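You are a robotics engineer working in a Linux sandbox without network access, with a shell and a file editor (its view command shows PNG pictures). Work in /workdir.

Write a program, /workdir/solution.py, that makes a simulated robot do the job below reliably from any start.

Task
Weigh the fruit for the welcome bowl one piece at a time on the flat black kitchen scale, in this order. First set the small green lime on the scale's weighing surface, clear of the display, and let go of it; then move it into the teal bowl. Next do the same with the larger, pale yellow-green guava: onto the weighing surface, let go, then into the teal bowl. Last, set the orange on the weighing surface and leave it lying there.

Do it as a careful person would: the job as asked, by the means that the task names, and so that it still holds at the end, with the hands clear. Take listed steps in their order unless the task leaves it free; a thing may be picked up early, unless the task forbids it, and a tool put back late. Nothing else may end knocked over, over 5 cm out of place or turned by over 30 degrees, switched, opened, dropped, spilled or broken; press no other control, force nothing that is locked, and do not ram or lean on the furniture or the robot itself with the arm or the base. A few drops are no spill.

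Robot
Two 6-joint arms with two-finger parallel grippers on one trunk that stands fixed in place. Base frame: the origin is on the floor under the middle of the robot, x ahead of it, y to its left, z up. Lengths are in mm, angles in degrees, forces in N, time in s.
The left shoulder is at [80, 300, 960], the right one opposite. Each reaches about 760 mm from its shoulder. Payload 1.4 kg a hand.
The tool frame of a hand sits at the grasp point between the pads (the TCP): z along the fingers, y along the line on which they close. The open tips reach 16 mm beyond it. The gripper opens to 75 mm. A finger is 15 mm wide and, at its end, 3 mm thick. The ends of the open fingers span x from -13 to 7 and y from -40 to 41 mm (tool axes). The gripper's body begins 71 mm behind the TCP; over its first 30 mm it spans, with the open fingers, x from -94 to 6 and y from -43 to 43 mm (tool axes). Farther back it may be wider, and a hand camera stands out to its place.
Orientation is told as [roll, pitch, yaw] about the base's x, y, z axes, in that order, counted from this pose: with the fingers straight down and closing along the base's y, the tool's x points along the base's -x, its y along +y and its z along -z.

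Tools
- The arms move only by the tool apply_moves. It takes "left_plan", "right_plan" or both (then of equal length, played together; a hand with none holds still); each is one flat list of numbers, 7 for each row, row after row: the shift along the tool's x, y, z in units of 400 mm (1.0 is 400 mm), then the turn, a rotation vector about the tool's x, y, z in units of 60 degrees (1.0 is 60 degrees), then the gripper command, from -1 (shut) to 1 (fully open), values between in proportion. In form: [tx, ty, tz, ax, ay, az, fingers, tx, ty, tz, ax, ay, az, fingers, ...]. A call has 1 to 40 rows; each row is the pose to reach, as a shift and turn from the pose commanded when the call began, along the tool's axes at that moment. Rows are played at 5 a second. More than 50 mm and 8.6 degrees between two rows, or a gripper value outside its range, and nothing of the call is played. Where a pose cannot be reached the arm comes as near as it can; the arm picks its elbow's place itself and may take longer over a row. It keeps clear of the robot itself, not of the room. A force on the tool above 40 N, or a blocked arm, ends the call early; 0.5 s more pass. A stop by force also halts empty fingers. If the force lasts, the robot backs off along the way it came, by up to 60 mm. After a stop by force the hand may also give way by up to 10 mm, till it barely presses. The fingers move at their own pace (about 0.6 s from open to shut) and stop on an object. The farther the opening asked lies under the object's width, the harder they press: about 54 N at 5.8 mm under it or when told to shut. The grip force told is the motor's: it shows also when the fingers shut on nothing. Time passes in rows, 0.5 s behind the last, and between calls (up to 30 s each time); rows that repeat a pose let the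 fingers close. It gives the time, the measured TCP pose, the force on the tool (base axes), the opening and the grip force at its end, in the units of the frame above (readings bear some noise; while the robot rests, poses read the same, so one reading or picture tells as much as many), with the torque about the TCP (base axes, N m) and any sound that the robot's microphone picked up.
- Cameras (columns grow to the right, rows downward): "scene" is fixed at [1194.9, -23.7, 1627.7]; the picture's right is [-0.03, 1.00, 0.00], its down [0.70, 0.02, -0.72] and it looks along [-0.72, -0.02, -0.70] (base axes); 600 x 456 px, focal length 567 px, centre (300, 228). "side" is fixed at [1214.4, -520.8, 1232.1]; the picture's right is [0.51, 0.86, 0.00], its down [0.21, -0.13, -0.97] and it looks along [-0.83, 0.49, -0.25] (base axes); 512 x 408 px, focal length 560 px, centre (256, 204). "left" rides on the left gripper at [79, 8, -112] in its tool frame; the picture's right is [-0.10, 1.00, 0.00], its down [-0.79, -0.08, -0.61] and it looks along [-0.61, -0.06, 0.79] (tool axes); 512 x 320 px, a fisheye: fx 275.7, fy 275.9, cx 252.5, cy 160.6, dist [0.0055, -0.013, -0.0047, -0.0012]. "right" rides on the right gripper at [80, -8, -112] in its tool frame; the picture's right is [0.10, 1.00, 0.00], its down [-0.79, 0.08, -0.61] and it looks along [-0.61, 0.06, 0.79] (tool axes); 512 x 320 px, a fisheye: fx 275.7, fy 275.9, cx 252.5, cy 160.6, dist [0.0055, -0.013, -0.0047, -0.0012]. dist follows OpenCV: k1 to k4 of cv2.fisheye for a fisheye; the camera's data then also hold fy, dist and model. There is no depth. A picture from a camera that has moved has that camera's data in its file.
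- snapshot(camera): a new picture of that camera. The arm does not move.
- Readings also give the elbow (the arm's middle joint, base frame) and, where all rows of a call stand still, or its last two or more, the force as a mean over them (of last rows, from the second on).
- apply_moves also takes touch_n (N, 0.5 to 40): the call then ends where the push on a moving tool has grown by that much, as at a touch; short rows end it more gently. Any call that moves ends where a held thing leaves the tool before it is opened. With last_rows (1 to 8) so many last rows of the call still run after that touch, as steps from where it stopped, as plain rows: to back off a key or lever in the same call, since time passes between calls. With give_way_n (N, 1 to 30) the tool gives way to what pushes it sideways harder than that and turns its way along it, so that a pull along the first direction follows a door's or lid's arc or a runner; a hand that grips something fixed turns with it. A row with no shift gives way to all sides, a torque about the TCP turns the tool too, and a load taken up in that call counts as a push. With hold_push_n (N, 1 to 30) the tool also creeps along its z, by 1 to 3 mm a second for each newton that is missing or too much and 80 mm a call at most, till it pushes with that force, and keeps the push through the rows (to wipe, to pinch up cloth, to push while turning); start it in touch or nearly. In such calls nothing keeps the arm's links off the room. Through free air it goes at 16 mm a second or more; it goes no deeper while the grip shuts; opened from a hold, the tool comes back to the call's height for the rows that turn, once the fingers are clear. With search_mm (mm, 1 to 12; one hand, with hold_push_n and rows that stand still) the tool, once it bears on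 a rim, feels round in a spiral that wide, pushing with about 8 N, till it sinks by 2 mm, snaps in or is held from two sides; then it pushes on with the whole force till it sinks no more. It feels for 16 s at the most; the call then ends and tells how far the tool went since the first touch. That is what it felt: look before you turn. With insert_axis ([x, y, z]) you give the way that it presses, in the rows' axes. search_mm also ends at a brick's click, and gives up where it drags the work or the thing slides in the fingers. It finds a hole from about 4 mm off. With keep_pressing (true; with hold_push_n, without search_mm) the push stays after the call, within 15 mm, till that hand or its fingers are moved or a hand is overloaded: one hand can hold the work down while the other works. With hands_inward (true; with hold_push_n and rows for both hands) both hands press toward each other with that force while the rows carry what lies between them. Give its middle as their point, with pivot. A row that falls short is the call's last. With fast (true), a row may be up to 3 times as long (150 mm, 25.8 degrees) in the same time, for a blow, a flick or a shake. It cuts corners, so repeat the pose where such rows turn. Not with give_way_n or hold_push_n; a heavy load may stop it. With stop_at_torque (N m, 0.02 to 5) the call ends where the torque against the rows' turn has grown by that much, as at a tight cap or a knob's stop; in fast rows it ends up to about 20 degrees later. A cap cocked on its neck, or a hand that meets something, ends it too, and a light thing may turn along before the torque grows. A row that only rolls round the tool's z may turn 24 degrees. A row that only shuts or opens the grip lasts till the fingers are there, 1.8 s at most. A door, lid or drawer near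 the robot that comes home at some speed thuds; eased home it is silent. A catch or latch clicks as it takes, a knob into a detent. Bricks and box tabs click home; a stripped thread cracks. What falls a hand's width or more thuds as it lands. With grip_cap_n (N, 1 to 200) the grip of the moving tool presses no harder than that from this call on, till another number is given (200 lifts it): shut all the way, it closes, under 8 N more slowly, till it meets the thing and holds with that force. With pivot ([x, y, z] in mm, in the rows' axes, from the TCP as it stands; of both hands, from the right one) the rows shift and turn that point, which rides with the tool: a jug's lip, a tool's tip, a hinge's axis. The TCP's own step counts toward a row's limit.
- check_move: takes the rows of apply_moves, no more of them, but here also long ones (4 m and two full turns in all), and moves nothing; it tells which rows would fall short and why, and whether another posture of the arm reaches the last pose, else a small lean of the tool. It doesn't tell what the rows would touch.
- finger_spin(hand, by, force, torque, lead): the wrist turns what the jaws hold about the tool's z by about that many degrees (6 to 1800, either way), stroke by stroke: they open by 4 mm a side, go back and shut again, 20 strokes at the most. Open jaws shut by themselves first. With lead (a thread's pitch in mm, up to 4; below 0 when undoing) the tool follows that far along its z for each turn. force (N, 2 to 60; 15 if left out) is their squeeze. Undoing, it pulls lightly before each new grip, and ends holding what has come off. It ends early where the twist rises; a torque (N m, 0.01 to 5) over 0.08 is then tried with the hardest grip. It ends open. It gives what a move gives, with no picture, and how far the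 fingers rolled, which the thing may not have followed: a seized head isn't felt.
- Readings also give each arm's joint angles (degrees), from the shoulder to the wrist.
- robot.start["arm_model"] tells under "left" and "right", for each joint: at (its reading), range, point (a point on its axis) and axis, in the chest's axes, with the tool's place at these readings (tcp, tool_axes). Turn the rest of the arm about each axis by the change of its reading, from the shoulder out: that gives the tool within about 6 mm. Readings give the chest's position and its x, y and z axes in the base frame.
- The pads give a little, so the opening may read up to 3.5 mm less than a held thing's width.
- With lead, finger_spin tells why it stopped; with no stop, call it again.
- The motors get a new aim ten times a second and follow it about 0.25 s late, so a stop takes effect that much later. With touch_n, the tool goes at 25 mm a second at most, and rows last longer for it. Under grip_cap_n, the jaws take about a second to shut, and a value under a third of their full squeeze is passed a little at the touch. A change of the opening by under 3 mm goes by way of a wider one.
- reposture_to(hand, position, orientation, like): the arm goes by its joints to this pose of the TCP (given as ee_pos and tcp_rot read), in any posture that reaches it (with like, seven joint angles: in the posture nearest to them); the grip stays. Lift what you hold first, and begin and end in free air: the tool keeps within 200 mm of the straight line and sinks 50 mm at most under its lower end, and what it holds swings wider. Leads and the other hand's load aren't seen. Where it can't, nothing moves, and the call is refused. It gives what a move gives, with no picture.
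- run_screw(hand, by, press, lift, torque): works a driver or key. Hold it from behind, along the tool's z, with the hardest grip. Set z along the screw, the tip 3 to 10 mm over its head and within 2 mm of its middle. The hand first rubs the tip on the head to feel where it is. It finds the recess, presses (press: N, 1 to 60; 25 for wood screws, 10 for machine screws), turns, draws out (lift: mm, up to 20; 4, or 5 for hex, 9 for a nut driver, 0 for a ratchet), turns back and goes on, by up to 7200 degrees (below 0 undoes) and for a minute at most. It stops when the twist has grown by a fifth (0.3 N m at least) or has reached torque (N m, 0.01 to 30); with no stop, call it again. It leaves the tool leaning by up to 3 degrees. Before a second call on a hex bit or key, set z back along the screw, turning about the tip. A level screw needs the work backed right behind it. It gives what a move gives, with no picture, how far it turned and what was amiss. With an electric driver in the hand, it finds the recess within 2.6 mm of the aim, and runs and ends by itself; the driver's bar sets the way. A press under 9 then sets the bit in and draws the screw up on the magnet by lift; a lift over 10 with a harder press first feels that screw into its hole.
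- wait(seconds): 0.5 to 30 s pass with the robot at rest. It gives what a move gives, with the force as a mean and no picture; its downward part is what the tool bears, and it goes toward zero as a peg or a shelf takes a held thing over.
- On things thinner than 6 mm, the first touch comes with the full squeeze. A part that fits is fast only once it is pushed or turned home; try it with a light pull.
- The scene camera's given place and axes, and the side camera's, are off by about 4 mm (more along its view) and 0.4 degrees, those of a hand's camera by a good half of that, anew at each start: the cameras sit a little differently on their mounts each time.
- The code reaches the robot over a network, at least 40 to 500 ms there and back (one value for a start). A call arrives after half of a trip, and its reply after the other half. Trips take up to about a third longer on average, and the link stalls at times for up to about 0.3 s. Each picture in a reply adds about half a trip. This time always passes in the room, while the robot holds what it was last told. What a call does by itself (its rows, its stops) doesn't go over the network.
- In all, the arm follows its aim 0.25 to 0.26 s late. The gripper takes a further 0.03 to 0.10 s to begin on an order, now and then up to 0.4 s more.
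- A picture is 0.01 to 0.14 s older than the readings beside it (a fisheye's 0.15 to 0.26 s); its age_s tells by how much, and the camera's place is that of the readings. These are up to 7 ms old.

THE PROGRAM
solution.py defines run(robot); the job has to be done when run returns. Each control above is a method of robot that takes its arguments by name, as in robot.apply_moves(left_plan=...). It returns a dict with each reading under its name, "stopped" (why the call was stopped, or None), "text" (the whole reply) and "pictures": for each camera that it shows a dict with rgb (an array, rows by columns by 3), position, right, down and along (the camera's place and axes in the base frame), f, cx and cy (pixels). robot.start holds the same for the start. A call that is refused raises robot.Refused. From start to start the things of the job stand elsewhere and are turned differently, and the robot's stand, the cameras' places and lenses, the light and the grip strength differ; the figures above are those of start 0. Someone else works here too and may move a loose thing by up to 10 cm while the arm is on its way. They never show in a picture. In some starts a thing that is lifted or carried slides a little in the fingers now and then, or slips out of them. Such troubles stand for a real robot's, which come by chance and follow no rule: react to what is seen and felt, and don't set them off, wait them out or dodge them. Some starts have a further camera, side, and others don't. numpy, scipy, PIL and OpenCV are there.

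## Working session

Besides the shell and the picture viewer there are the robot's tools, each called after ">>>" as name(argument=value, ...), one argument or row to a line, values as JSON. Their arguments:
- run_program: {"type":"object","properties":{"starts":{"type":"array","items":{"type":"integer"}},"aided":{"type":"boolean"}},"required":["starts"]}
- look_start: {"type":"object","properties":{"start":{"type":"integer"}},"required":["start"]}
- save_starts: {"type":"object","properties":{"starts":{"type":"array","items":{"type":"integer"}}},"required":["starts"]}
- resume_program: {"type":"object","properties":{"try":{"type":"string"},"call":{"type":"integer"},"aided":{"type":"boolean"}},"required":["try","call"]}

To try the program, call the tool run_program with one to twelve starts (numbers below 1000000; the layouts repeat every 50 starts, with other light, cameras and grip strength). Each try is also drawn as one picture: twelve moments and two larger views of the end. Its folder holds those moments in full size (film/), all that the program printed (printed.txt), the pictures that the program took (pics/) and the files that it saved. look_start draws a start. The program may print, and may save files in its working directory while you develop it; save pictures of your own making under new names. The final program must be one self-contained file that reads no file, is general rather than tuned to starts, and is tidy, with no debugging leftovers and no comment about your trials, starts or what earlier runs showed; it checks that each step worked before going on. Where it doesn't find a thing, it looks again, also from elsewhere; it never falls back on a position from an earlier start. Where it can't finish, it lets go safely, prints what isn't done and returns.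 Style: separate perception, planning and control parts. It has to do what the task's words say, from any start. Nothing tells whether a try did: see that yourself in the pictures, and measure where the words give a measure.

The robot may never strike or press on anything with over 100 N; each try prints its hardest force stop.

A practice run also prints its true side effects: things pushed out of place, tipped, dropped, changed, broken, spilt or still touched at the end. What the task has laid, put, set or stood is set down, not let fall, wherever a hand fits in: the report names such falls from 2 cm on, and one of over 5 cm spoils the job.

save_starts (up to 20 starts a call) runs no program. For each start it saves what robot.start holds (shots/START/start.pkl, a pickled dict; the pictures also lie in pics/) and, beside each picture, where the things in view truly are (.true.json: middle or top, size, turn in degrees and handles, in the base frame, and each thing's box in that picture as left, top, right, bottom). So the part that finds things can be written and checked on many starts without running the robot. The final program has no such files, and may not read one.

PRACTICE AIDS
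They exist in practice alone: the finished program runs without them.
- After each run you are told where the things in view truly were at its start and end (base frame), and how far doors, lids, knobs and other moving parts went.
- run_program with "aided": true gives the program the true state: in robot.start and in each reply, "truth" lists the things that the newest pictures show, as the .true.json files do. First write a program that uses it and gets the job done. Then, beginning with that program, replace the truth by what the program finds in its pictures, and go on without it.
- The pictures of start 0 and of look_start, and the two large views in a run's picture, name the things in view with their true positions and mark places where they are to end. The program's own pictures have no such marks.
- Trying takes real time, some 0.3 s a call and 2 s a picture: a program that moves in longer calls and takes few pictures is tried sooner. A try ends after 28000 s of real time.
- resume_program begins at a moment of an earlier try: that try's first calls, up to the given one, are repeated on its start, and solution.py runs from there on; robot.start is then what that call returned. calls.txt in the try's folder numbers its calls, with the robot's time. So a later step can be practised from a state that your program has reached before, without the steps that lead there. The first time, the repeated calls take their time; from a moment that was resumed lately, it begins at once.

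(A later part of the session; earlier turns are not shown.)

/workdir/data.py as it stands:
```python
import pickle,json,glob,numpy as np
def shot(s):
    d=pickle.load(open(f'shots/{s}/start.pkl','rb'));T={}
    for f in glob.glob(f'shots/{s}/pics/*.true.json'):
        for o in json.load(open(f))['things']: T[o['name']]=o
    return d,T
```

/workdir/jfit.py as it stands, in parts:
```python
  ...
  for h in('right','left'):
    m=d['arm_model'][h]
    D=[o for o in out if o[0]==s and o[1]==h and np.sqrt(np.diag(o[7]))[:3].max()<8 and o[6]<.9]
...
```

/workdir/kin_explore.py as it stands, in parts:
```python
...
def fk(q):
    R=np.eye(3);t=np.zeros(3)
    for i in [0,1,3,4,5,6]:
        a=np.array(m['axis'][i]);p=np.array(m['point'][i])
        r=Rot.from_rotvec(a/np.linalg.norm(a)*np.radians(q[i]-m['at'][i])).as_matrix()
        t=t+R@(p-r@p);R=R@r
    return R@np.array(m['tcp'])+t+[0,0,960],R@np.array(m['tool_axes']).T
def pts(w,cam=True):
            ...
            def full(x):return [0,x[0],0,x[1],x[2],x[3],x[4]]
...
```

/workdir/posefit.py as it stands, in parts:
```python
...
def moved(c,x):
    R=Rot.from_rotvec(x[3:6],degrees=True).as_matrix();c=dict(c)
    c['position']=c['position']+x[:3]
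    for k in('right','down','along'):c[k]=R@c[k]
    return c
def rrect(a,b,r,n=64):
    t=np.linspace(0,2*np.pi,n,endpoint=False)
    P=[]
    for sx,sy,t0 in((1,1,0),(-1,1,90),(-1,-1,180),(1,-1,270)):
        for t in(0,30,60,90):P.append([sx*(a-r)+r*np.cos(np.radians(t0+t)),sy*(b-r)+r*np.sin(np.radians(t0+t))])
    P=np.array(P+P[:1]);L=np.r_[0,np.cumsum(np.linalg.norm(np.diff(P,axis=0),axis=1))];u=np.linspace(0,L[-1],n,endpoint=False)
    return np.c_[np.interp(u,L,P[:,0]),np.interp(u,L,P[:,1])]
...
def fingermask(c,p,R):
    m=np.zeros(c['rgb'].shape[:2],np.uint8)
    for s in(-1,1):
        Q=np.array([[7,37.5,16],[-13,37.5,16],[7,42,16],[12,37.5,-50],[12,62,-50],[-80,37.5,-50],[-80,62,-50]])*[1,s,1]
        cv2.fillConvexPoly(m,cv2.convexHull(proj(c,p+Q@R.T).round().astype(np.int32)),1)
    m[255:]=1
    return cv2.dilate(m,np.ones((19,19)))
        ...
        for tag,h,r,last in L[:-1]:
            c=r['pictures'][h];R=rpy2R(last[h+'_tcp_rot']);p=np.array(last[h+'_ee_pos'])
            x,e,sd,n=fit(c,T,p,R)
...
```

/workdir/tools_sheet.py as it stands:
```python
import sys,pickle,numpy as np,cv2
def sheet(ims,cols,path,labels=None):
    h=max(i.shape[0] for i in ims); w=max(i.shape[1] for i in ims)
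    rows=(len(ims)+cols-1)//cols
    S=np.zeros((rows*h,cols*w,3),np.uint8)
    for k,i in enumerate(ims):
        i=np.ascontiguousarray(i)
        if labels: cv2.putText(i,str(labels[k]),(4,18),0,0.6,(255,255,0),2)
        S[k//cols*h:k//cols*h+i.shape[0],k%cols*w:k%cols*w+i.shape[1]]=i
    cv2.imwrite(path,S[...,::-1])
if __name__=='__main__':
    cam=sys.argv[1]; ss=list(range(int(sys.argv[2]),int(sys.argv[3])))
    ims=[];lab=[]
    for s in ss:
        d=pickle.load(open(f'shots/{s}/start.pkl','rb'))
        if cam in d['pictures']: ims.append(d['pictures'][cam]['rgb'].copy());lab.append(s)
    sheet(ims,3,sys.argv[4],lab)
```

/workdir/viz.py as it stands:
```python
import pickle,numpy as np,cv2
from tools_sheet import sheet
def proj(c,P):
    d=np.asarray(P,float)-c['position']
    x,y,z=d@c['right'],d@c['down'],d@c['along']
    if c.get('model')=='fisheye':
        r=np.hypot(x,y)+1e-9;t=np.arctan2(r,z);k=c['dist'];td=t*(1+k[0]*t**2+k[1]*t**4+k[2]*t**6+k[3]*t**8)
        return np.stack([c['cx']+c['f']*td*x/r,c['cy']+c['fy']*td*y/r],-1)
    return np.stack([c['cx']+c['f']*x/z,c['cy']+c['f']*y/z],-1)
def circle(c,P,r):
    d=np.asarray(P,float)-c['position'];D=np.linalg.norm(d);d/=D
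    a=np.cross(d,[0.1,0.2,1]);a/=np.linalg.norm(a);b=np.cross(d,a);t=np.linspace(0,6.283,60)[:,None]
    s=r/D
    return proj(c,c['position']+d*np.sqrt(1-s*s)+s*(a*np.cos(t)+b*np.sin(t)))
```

View /workdir/view/a.png

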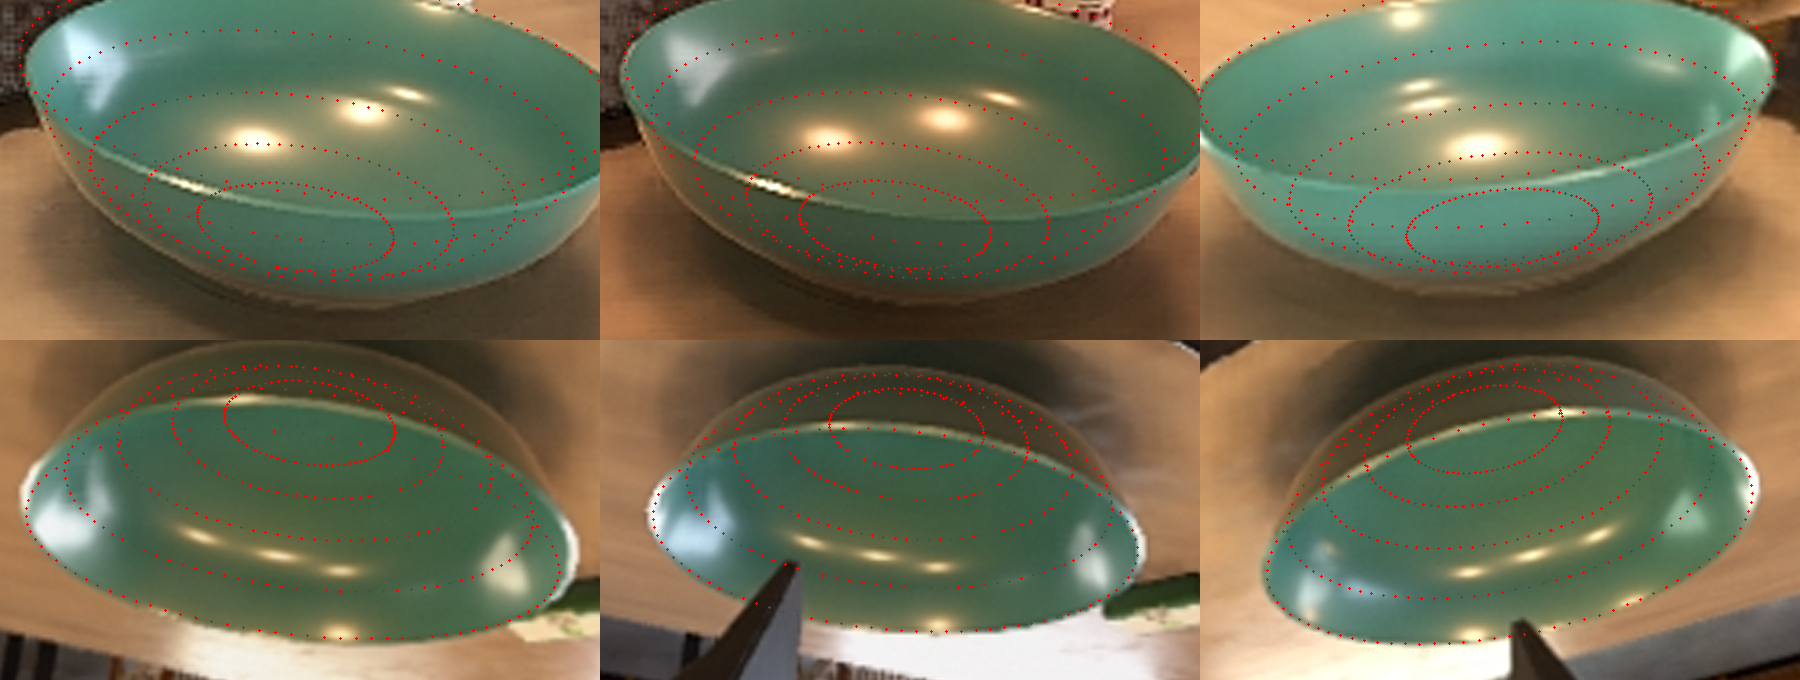

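```bash
cd /workdir; cat > colstat.py <<'E'
from viz import *
from data import *
from posefit import moved,fingermask
import collections
out=pickle.load(open('posefit.pkl','rb'))
V=[]
for s in range(35):
    d,T=shot(s)
    for cam in('scene','side'):V.append(('fix',d['pictures'][cam],T,None))
for s in range(1,7):
    L=pickle.load(open(f'runs/006_start{s}/log.pkl','rb'));T={o['name']:o for o in L[-1][2]['truth']}
    for i in range(18):
        o=out[(s-1)*18+i];c=L[i][2]['pictures'][L[i][1]]
        if o[6]<.8:V.append(('hand',moved(c,o[5]),T,fingermask(c,o[3],o[4])))
G=np.array([[x,y,875] for x in range(420,900,12) for y in range(-450,450,12)],float)
for wb in(0,1):
  S=collections.defaultdict(list)
  for kind,c,T,fm in V:
    f=c['rgb'].astype(np.float32)/255;H,W=f.shape[:2]
    if fm is None:fm=np.zeros((H,W),np.uint8)
    dd=G-c['position'];dd/=np.linalg.norm(dd,axis=1)[:,None]
    u=proj(c,G).round().astype(int);k=(u[:,0]>=0)&(u[:,0]<W)&(u[:,1]>=0)&(u[:,1]<H)&(dd[:,2]<-.35)&(dd@c['along']>.3);u=u[k];u=u[fm[u[:,1],u[:,0]]==0]
    px=f[u[:,1],u[:,0]];px=px[(px[:,0]>1.15*px[:,1])&(px[:,0]<.98)&(px[:,0]>.25)&(px[:,2]>.35*px[:,0])]
    if len(px)<30:continue
    ch=np.median(px/px[:,:1],0);v=np.median(px[:,0])
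    if wb==0:S[kind+' ctr'].append([ch[1],ch[2],v])
    if wb:f=f*np.float32(np.array([1,.745,.52])/ch*.72/v)
    hsv=cv2.cvtColor(f,cv2.COLOR_RGB2HSV);hsv[...,0]=(hsv[...,0]+60)%360-60
    b=np.array(T['body lotion bottle']['centre']);bw=np.array(T['welcome fruit bowl']['centre'])
    items={'lime':(T['lime']['centre'],12),'guava':(T['guava']['centre'],20),'orange':(T['orange']['centre'],27),'bowl':(bw+[0,0,20],40),'scale':(T['kitchen scale pan']['top'],30),'cap':(b+[0,0,46],4),'counter':([850,-120,875],25)}
    if 'rose wine bottle' in T:items['winecap']=(np.array(T['rose wine bottle']['centre'])+[0,0,135],7);items['wine']=(np.array(T['rose wine bottle']['centre'])-[0,0,110],20)
    for n,(P,r) in items.items():
        if (np.array(P)-c['position'])@c['along']<60:continue
        m=np.zeros(hsv.shape[:2],np.uint8);cv2.fillPoly(m,[circle(c,P,r).round().astype(np.int32)],1);m[fm>0]=0
        if m.sum()>6:S[kind+' '+n].append(np.median(hsv[m>0],0))
  print('wb',wb)
  for n,v in sorted(S.items()):
    v=np.array(v);print(n.ljust(13),len(v),*[np.round(np.percentile(v[:,i],[3,15,50,85,97]),2 if i or 'ctr' in n else 0) for i in range(3)])
E
python3 colstat.py
```

```text
wb 0
fix bowl      70 [ 65.  78.  95. 129. 143.] [0.24 0.25 0.28 0.3  0.32] [0.39 0.41 0.46 0.53 0.6 ]
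fix cap       70 [-10.  -2.   7.  11.  14.] [0.3  0.37 0.46 0.53 0.55] [0.65 0.76 0.91 0.99 1.  ]
fix counter   70 [ 26.  27.  29.  31. 133.] [0.32 0.45 0.51 0.53 0.55] [0.38 0.62 0.71 0.81 0.93]
fix ctr       70 [0.69 0.71 0.73 0.75 0.77] [0.44 0.45 0.49 0.52 0.56] [0.64 0.66 0.72 0.8  0.86]
fix guava     70 [45. 48. 51. 55. 59.] [0.54 0.59 0.65 0.7  0.73] [0.65 0.72 0.83 0.92 0.99]
fix lime      70 [63. 67. 71. 75. 78.] [0.63 0.68 0.73 0.76 0.79] [0.41 0.47 0.54 0.63 0.72]
fix orange    70 [31. 32. 34. 37. 38.] [0.76 0.81 0.86 0.88 0.9 ] [0.69 0.79 0.88 0.97 0.99]
fix scale     70 [18. 19. 22. 25. 30.] [0.18 0.23 0.36 0.47 0.51] [0.15 0.18 0.21 0.27 0.35]
fix wine      46 [14. 17. 19. 20. 21.] [0.57 0.61 0.67 0.71 0.74] [0.32 0.42 0.52 0.67 0.77]
fix winecap   44 [45. 49. 59. 64. 74.] [0.22 0.25 0.31 0.39 0.47] [0.5  0.72 0.83 0.94 1.  ]
hand bowl     94 [ 38.  96. 109. 136. 147.] [0.27 0.29 0.31 0.34 0.58] [0.33 0.36 0.39 0.46 0.49]
hand cap      61 [ 4.  6.  8. 10. 25.] [0.37 0.51 0.56 0.61 0.78] [0.47 0.54 0.63 0.71 0.97]
hand counter  79 [ 26.  27.  30. 160. 171.] [0.18 0.23 0.37 0.51 0.53] [0.41 0.46 0.65 0.79 0.9 ]
hand ctr      106 [0.71 0.72 0.74 0.76 0.8 ] [0.43 0.46 0.51 0.54 0.56] [0.51 0.64 0.71 0.78 0.84]
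hand guava    74 [26. 44. 46. 50. 52.] [0.54 0.67 0.71 0.77 0.82] [0.55 0.63 0.71 0.8  1.  ]
hand lime     53 [25. 65. 66. 69. 70.] [0.56 0.71 0.76 0.79 0.81] [0.32 0.36 0.4  0.53 0.79]
hand orange   68 [24. 29. 31. 34. 37.] [0.57 0.86 0.9  0.93 0.96] [0.54 0.67 0.75 0.89 1.  ]
hand scale    63 [16. 17. 21. 24. 25.] [0.37 0.41 0.46 0.53 0.82] [0.13 0.15 0.17 0.21 0.27]
hand wine     40 [11. 12. 13. 15. 17.] [0.53 0.58 0.66 0.77 0.86] [0.19 0.22 0.26 0.34 0.42]
hand winecap  9 [30. 36. 55. 78. 84.] [0.16 0.18 0.27 0.55 0.65] [0.75 0.8  0.84 0.95 0.99]
wb 1
fix bowl      70 [ 74.  85. 110. 130. 142.] [0.22 0.23 0.25 0.28 0.3 ] [0.43 0.44 0.47 0.49 0.52]
fix cap       70 [-12.  -8.   6.   8.  12.] [0.32 0.36 0.43 0.49 0.51] [0.71 0.78 0.9  0.98 1.02]
fix counter   70 [ 28.  28.  28.  30. 146.] [0.36 0.44 0.47 0.48 0.49] [0.42 0.67 0.71 0.75 0.85]
fix guava     70 [47. 49. 53. 57. 59.] [0.53 0.57 0.61 0.67 0.71] [0.68 0.77 0.83 0.86 0.89]
fix lime      70 [67. 69. 72. 77. 79.] [0.61 0.67 0.71 0.75 0.76] [0.45 0.48 0.55 0.61 0.64]
fix orange    70 [32. 33. 35. 38. 39.] [0.74 0.8  0.84 0.87 0.9 ] [0.75 0.82 0.88 0.92 0.94]
fix scale     70 [ 9. 15. 20. 22. 25.] [0.14 0.18 0.33 0.43 0.46] [0.17 0.18 0.2  0.27 0.36]
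fix wine      46 [14. 17. 18. 19. 20.] [0.54 0.58 0.65 0.68 0.73] [0.32 0.42 0.53 0.64 0.7 ]
fix winecap   44 [45. 51. 65. 70. 78.] [0.19 0.21 0.26 0.37 0.42] [0.53 0.71 0.84 0.9  0.97]
hand bowl     94 [ 29. 100. 114. 133. 148.] [0.28 0.29 0.31 0.35 0.49] [0.33 0.38 0.4  0.44 0.68]
hand cap      61 [ 4.  5.  7.  9. 25.] [0.35 0.49 0.55 0.6  0.76] [0.48 0.54 0.65 0.71 1.12]
hand counter  79 [ 25.  27.  28. 164. 174.] [0.18 0.24 0.34 0.48 0.51] [0.4  0.46 0.7  0.76 0.9 ]
hand guava    74 [27. 43. 46. 51. 52.] [0.53 0.65 0.71 0.76 0.79] [0.54 0.66 0.71 0.77 1.4 ]
hand lime     53 [22. 66. 67. 69. 72.] [0.58 0.72 0.75 0.78 0.81] [0.33 0.38 0.41 0.49 1.06]
hand orange   68 [21. 29. 32. 35. 37.] [0.59 0.87 0.9  0.93 0.96] [0.59 0.64 0.73 0.86 1.4 ]
hand scale    63 [13. 19. 20. 22. 24.] [0.37 0.41 0.45 0.49 0.78] [0.14 0.15 0.18 0.21 0.36]
hand wine     40 [ 9. 11. 13. 14. 15.] [0.55 0.58 0.66 0.75 0.83] [0.2  0.2  0.24 0.34 0.59]
hand winecap  9 [21. 29. 56. 67. 68.] [0.18 0.18 0.23 0.49 0.57] [0.65 0.72 0.86 1.31 1.42]
```

```bash
mkdir -p /workdir/parts; cd /workdir/parts; cat > p0_head.py <<'E'
"""Weigh the lime and the guava and put them into the bowl, then leave the orange on the scale.

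Perception fits the outlines of the things to the pictures and feeds one filter, which holds the
places of the things together with the errors of the cameras and of the arms' joints.
Planning searches hand poses and paths that are within reach and clear of everything known.
Control plays them on the soft arms, corrects them by eye and checks every step.

Lengths are in mm and angles in radians, in the base frame, unless a name says otherwise.
"""
import itertools
from dataclasses import dataclass

import cv2
import numpy as np
from scipy.ndimage import map_coordinates
from scipy.spatial.transform import Rotation

DEG = np.pi / 180
UP = np.array([0.0, 0.0, 1.0])
SIDES = ("left", "right")

# The workplace and the sizes of the things in it.
COUNTER_Z = 875.0
COUNTER_FRONT = 380.0
WORK_X = (COUNTER_FRONT, 980.0)
WORK_Y = (-560.0, 560.0)
SCALE_HALF = np.array([85.0, 110.0])     # the scale's own y points to the end with the display
SCALE_HEIGHT = 18.0
PAN_CENTRE = np.array([0.0, -18.0])
PAN_HALF = np.array([73.0, 70.0])
DISPLAY_CENTRE = np.array([0.0, 85.0])
DISPLAY_HALF = np.array([28.0, 12.0])
BOWL_RIM = np.array([105.0, 100.0])
BOWL_HEIGHT = 62.0
BOWL_PROFILE = np.array([[0, 9], [25, 9.5], [45, 12], [62, 18], [78, 29], [92, 45], [101, 62.0]])
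BOTTLE_RADIUS = 19.0
BOTTLE_HEIGHT = 110.0


@dataclass(frozen=True)
class Fruit:
    radius: float        # across
    height: float        # of its middle over what it lies on
    roundness: float     # how far its outline may be from a ball's


FRUITS = {"lime": Fruit(20.5, 18.5, 1.8), "guava": Fruit(29.5, 28.5, 0.4), "orange": Fruit(36.0, 34.5, 0.4)}


class Unfinished(Exception):
    """A step that could not be done."""


E
cat > p1_geom.py <<'E'
# ======================================================================================
# Geometry of the robot
# ======================================================================================

def unit(v):
    return v / np.linalg.norm(v, axis=-1, keepdims=True)


def turn(axis, angle):
    """Rotation matrices about the x, y or z axis (0, 1, 2) for any array of angles."""
    angle = np.asarray(angle, float)
    i, j = (axis + 1) % 3, (axis + 2) % 3
    out = np.zeros(angle.shape + (3, 3))
    out[..., axis, axis] = 1
    out[..., i, i] = out[..., j, j] = np.cos(angle)
    out[..., j, i] = np.sin(angle)
    out[..., i, j] = -np.sin(angle)
    return out


def spin(vector):
    return Rotation.from_rotvec(vector).as_matrix()


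def act(axes, vector):
    return (axes @ np.asarray(vector, float)[..., None])[..., 0]


FINGERS_DOWN = turn(1, np.pi)


def read_pose(reply, side):
    axes = Rotation.from_euler("xyz", reply[side + "_tcp_rot"], degrees=True).as_matrix() @ FINGERS_DOWN
    return np.array(reply[side + "_ee_pos"], float), axes


class Kinematics:
    """One arm. Joint vectors are (swing, shoulder, elbow, pitch, yaw, roll), alike for both arms."""

    def __init__(self, start, side):
        model = start["arm_model"][side]
        used = [0, 1, 3, 4, 5, 6]
        points = np.array(model["point"])[used] + start["chest position"]
        tool_axes = np.array(model["tool_axes"]).T
        mirror = -1 if side == "left" else 1
        self.side = side
        self.signs = np.array([mirror, 1, 1, 1, mirror, mirror])
        self.zero = np.array([0, 0, 0, 0, 90, 0])
        limits = (np.array(model["range"])[used].T - self.zero) * self.signs * DEG
        self.low, self.high = limits.min(0), limits.max(0)
        at = self.from_reading(model["at"])
        upper, fore = (turn(2, -at[0]) @ (points[k + 1] - points[k]) for k in (1, 2))
        yaw_axis = np.array(model["axis"][5])
        wrist = points[4] + yaw_axis * ((points[5] - points[4]) @ yaw_axis)
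        self.base = np.array([points[0, 0], points[0, 1], points[1, 2]])
        self.offset = np.linalg.norm(points[1] - self.base)
        self.lengths = np.linalg.norm([upper, fore, wrist - points[3]], axis=1)
        self.straight = at[1] + at[2] - np.arctan2(fore[0], fore[2])
        self.tool = tool_axes.T @ (np.array(model["tcp"]) + start["chest position"] - wrist)

    def from_reading(self, angles):
        return (np.array(angles, float)[[0, 1, 3, 4, 5, 6]] - self.zero) * self.signs * DEG

    def chain(self, q):
        """Shoulder, elbow, pitch joint, wrist and TCP, with the axes of the wrist link and the tool."""
        plane = turn(2, q[..., 0])
        link = plane @ turn(1, q[..., 1] + q[..., 2] + q[..., 3])
        axes = link @ turn(0, q[..., 4]) @ turn(2, q[..., 5])
        shoulder = self.base + self.offset * plane[..., 0]
        elbow = shoulder + self.lengths[0] * (plane @ turn(1, q[..., 1]))[..., 2]
        pitch = elbow + self.lengths[1] * (plane @ turn(1, q[..., 1] + q[..., 2] - self.straight))[..., 2]
        wrist = pitch + self.lengths[2] * link[..., 2]
        return (shoulder, elbow, pitch, wrist, wrist + act(axes, self.tool)), link, axes

    def pose(self, q):
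        points, _, axes = self.chain(q)
        return points[-1], axes

    def jacobian(self, q, point):
        """Shift of a point on the hand and turn of the hand for each joint, 6 x 6."""
        (shoulder, elbow, pitch, wrist, _), link, axes = self.chain(q)
        joint_axes = np.array([UP, link[:, 1], link[:, 1], link[:, 1], link[:, 0], axes[:, 2]])
        pivots = np.array([self.base, shoulder, elbow, pitch, wrist, wrist])
        return np.vstack([np.cross(joint_axes, point - pivots).T, joint_axes.T])

    def solve(self, position, axes):
        """Joint vectors with the elbow up; NaN where a pose is out of reach."""
        wrist = position - act(axes, self.tool) - self.base
        swing = np.arctan2(wrist[..., 1], wrist[..., 0])
        local = turn(2, -swing) @ axes
        slope = np.arctan2(local[..., 0, 2], local[..., 2, 2]) % (2 * np.pi)
        yaw = -np.arcsin(np.clip(local[..., 1, 2], -1, 1))
        roll = np.arctan2(local[..., 1, 0], local[..., 1, 1])
        upper, fore, link = self.lengths
        out = np.hypot(wrist[..., 0], wrist[..., 1]) - self.offset - link * np.sin(slope)
        high = wrist[..., 2] - link * np.cos(slope)
        with np.errstate(invalid="ignore"):
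            bend = np.arccos((out ** 2 + high ** 2 - upper ** 2 - fore ** 2) / (2 * upper * fore))
        shoulder = np.arctan2(out, high) - np.arctan2(fore * np.sin(bend), upper + fore * np.cos(bend))
        elbow = bend + self.straight
        return np.stack([swing, shoulder, elbow, slope - shoulder - elbow, yaw, roll], -1)

    def azimuth(self, point):
        return np.arctan2(point[1] - self.base[1], point[0] - self.base[0])

    def radius(self, point):
        return np.hypot(point[0] - self.base[0], point[1] - self.base[1])

    def balls(self, q, opening):
        """Balls that cover the hand, its camera and the arm: centres, radii and which are fingers."""
        (shoulder, elbow, pitch, wrist, tcp), link, axes = self.chain(q)
        hand, fingers = hand_balls(self.side, opening)
        centres = tcp[..., None, :] + hand[:, :3] @ np.swapaxes(axes, -1, -2)
        arm = [wrist - 70 * link[..., 0], pitch]
        arm += [a + (b - a) * t for a, b in ((pitch, elbow), (elbow, shoulder)) for t in (0.2, 0.4, 0.6, 0.8, 1.0)]
        radii = np.r_[hand[:, 3], 44, np.full(len(arm) - 1, 40.0)]
        return np.concatenate([centres, np.stack(arm, -2)], -2), radii, np.arange(len(radii)) < fingers


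def hand_balls(side, opening):
    """Rows of x, y, z and radius in the tool frame, the fingers' first, and the count of those."""
    finger = np.array([[4, 1.5, 13, 3], [-7, 1.5, 13, 3], [4, 2, 0, 3], [-18, 2, 2, 3], [4, 4, -14, 4],
                       [-28, 4, -12, 4], [4, 6, -28, 6], [-18, 6, -28, 6], [-38, 6, -30, 6], [3, 9, -44, 9],
                       [-22, 9, -44, 9], [-48, 9, -46, 9]], float)
    root = np.array([[x, 10, -60, 11] for x in (2, -25, -52, -78)], float)
    sided = [(part + [0, opening / 2, 0, 0]) * [1, sign, 1, 1] for part in (finger, root) for sign in (1, -1)]
    body = [[x, y, -86, 17] for x in (-8, -44, -80) for y in (-30, 0, 30)]
    body += [[3, y, -69, 9] for y in (-24, -8, 8, 24)] + [[-44, 0, z, 32] for z in (-115, -145, -175, -205)]
    lean = 1 if side == "left" else -1
    camera = [[x, lean * (x + 44) / 14, -124, 8] for x in (-4, 10, 24, 38, 52, 66)] + [[88, 9 * lean, -123, 19]]
    return np.vstack(sided + [body, camera]), 2 * len(finger)


E
cd ..; python3 - <<'E'
exec(open('parts/p0_head.py').read()+open('parts/p1_geom.py').read())
import pickle
L=pickle.load(open('runs/006_start3/log.pkl','rb'));st=L[-1][2]
for side in SIDES:
    k=Kinematics(st,side);print(k.base,k.offset,k.lengths,k.straight/DEG,k.tool,k.low/DEG,k.high/DEG)
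    for tag,h,r,last in L[:-1:2]:
        if h!=side:continue
        q=k.from_reading(last[h+'_joint angles']);p,R=k.pose(q);p0,R0=read_pose(last,h)
        print((p-p0).round(1),(Rotation.from_matrix(R@R0.T).as_rotvec()/DEG).round(2),((k.solve(p,R)-q)/DEG).round(2))
E
```

```text
[ 60.  300.1 960. ] 20.000249998437518 [264.05185097 252.2273974   74.01054492] 13.744026426831901 [4.40060516e+01 3.59970031e-02 1.66255937e+02] [-173.  -88.    2.  -88.  -88. -118.] [148. 118. 175.  88.  88. 118.]
[0.  0.5 0. ] [-0.01 -0.09  0.02] [-0.  0. -0.  0. -0. -0.]
[ 0.6 -0.   0.5] [-0.05 -0.14 -0.  ] [ 0. -0.  0.  0.  0. -0.]
[-0.3 -0.1  0.1] [-0.    0.   -0.03] [ 0.  0. -0.  0.  0.  0.]
[-0.2  0.5  0.1] [0.01 0.01 0.01] [ 0.  0. -0.  0.  0.  0.]
[  60.  -299.9  960. ] 20.000249998437518 [264.00748095 252.24753715  73.99464974] 13.762191726573642 [ 4.40338580e+01 -4.03950377e-03  1.66299836e+02] [-148.  -88.    2.  -88.  -88. -118.] [173. 118. 175.  88.  88. 118.]
[-0.   0.2 -0.5] [0.03 0.1  0.1 ] [-0.  0. -0.  0. -0. -0.]
[-0.3  0.2 -0.2] [0.01 0.   0.02] [ 0. -0.  0. -0. -0. -0.]
[0.  0.  0.3] [-0.03 -0.01 -0.02] [ 0. -0.  0. -0.  0.  0.]
[-0.3  0.5 -0.1] [-0.05  0.03  0.07] [-0.  0. -0.  0. -0. -0.]
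[0.2 0.3 0.1] [0.04 0.   0.11] [ 0.  0. -0.  0.  0.  0.]
```

```bash
cd /workdir; python3 - <<'E'
from viz import *
from posefit import moved,rrect
from data import shot
out=pickle.load(open('posefit.pkl','rb'))
ims=[]
def crop(c,T,k):
    b=np.array(T['kitchen scale']['centre']);u,v=proj(c,b)
    im=cv2.warpAffine(c['rgb'],np.array([[k,0,400-k*u],[0,k,240-k*v]]),(800,480),flags=cv2.INTER_CUBIC)
    im=(255*(im/255.)**0.7).astype(np.uint8)
    P=rrect(85,110,16,48)+b[:2]
    for z,col in((893,(255,0,0)),(875,(0,0,255))):
        for q in proj(c,np.c_[P,P[:,0]*0+z]): cv2.circle(im,(int(k*(q[0]-u)+400),int(k*(q[1]-v)+240)),1,col,-1)
    for q in proj(c,np.array([[x,85+y,9] for x in(-28,28) for y in(-12,12)])+b): cv2.circle(im,(int(k*(q[0]-u)+400),int(k*(q[1]-v)+240)),2,(0,255,0),-1)
    return im
for s,i,k in((3,11,2.8),(5,3,2.8),(1,10,4)):
    L=pickle.load(open(f'runs/006_start{s}/log.pkl','rb'));T={o['name']:o for o in L[-1][2]['truth']}
    ims.append(crop(moved(L[i][2]['pictures'][L[i][1]],out[(s-1)*18+i][5]),T,k))
d,T=shot(9);ims.append(crop(d['pictures']['scene'],T,4.2))
sheet(ims,2,'view/a.png')
E
```

```text
(no output)
```

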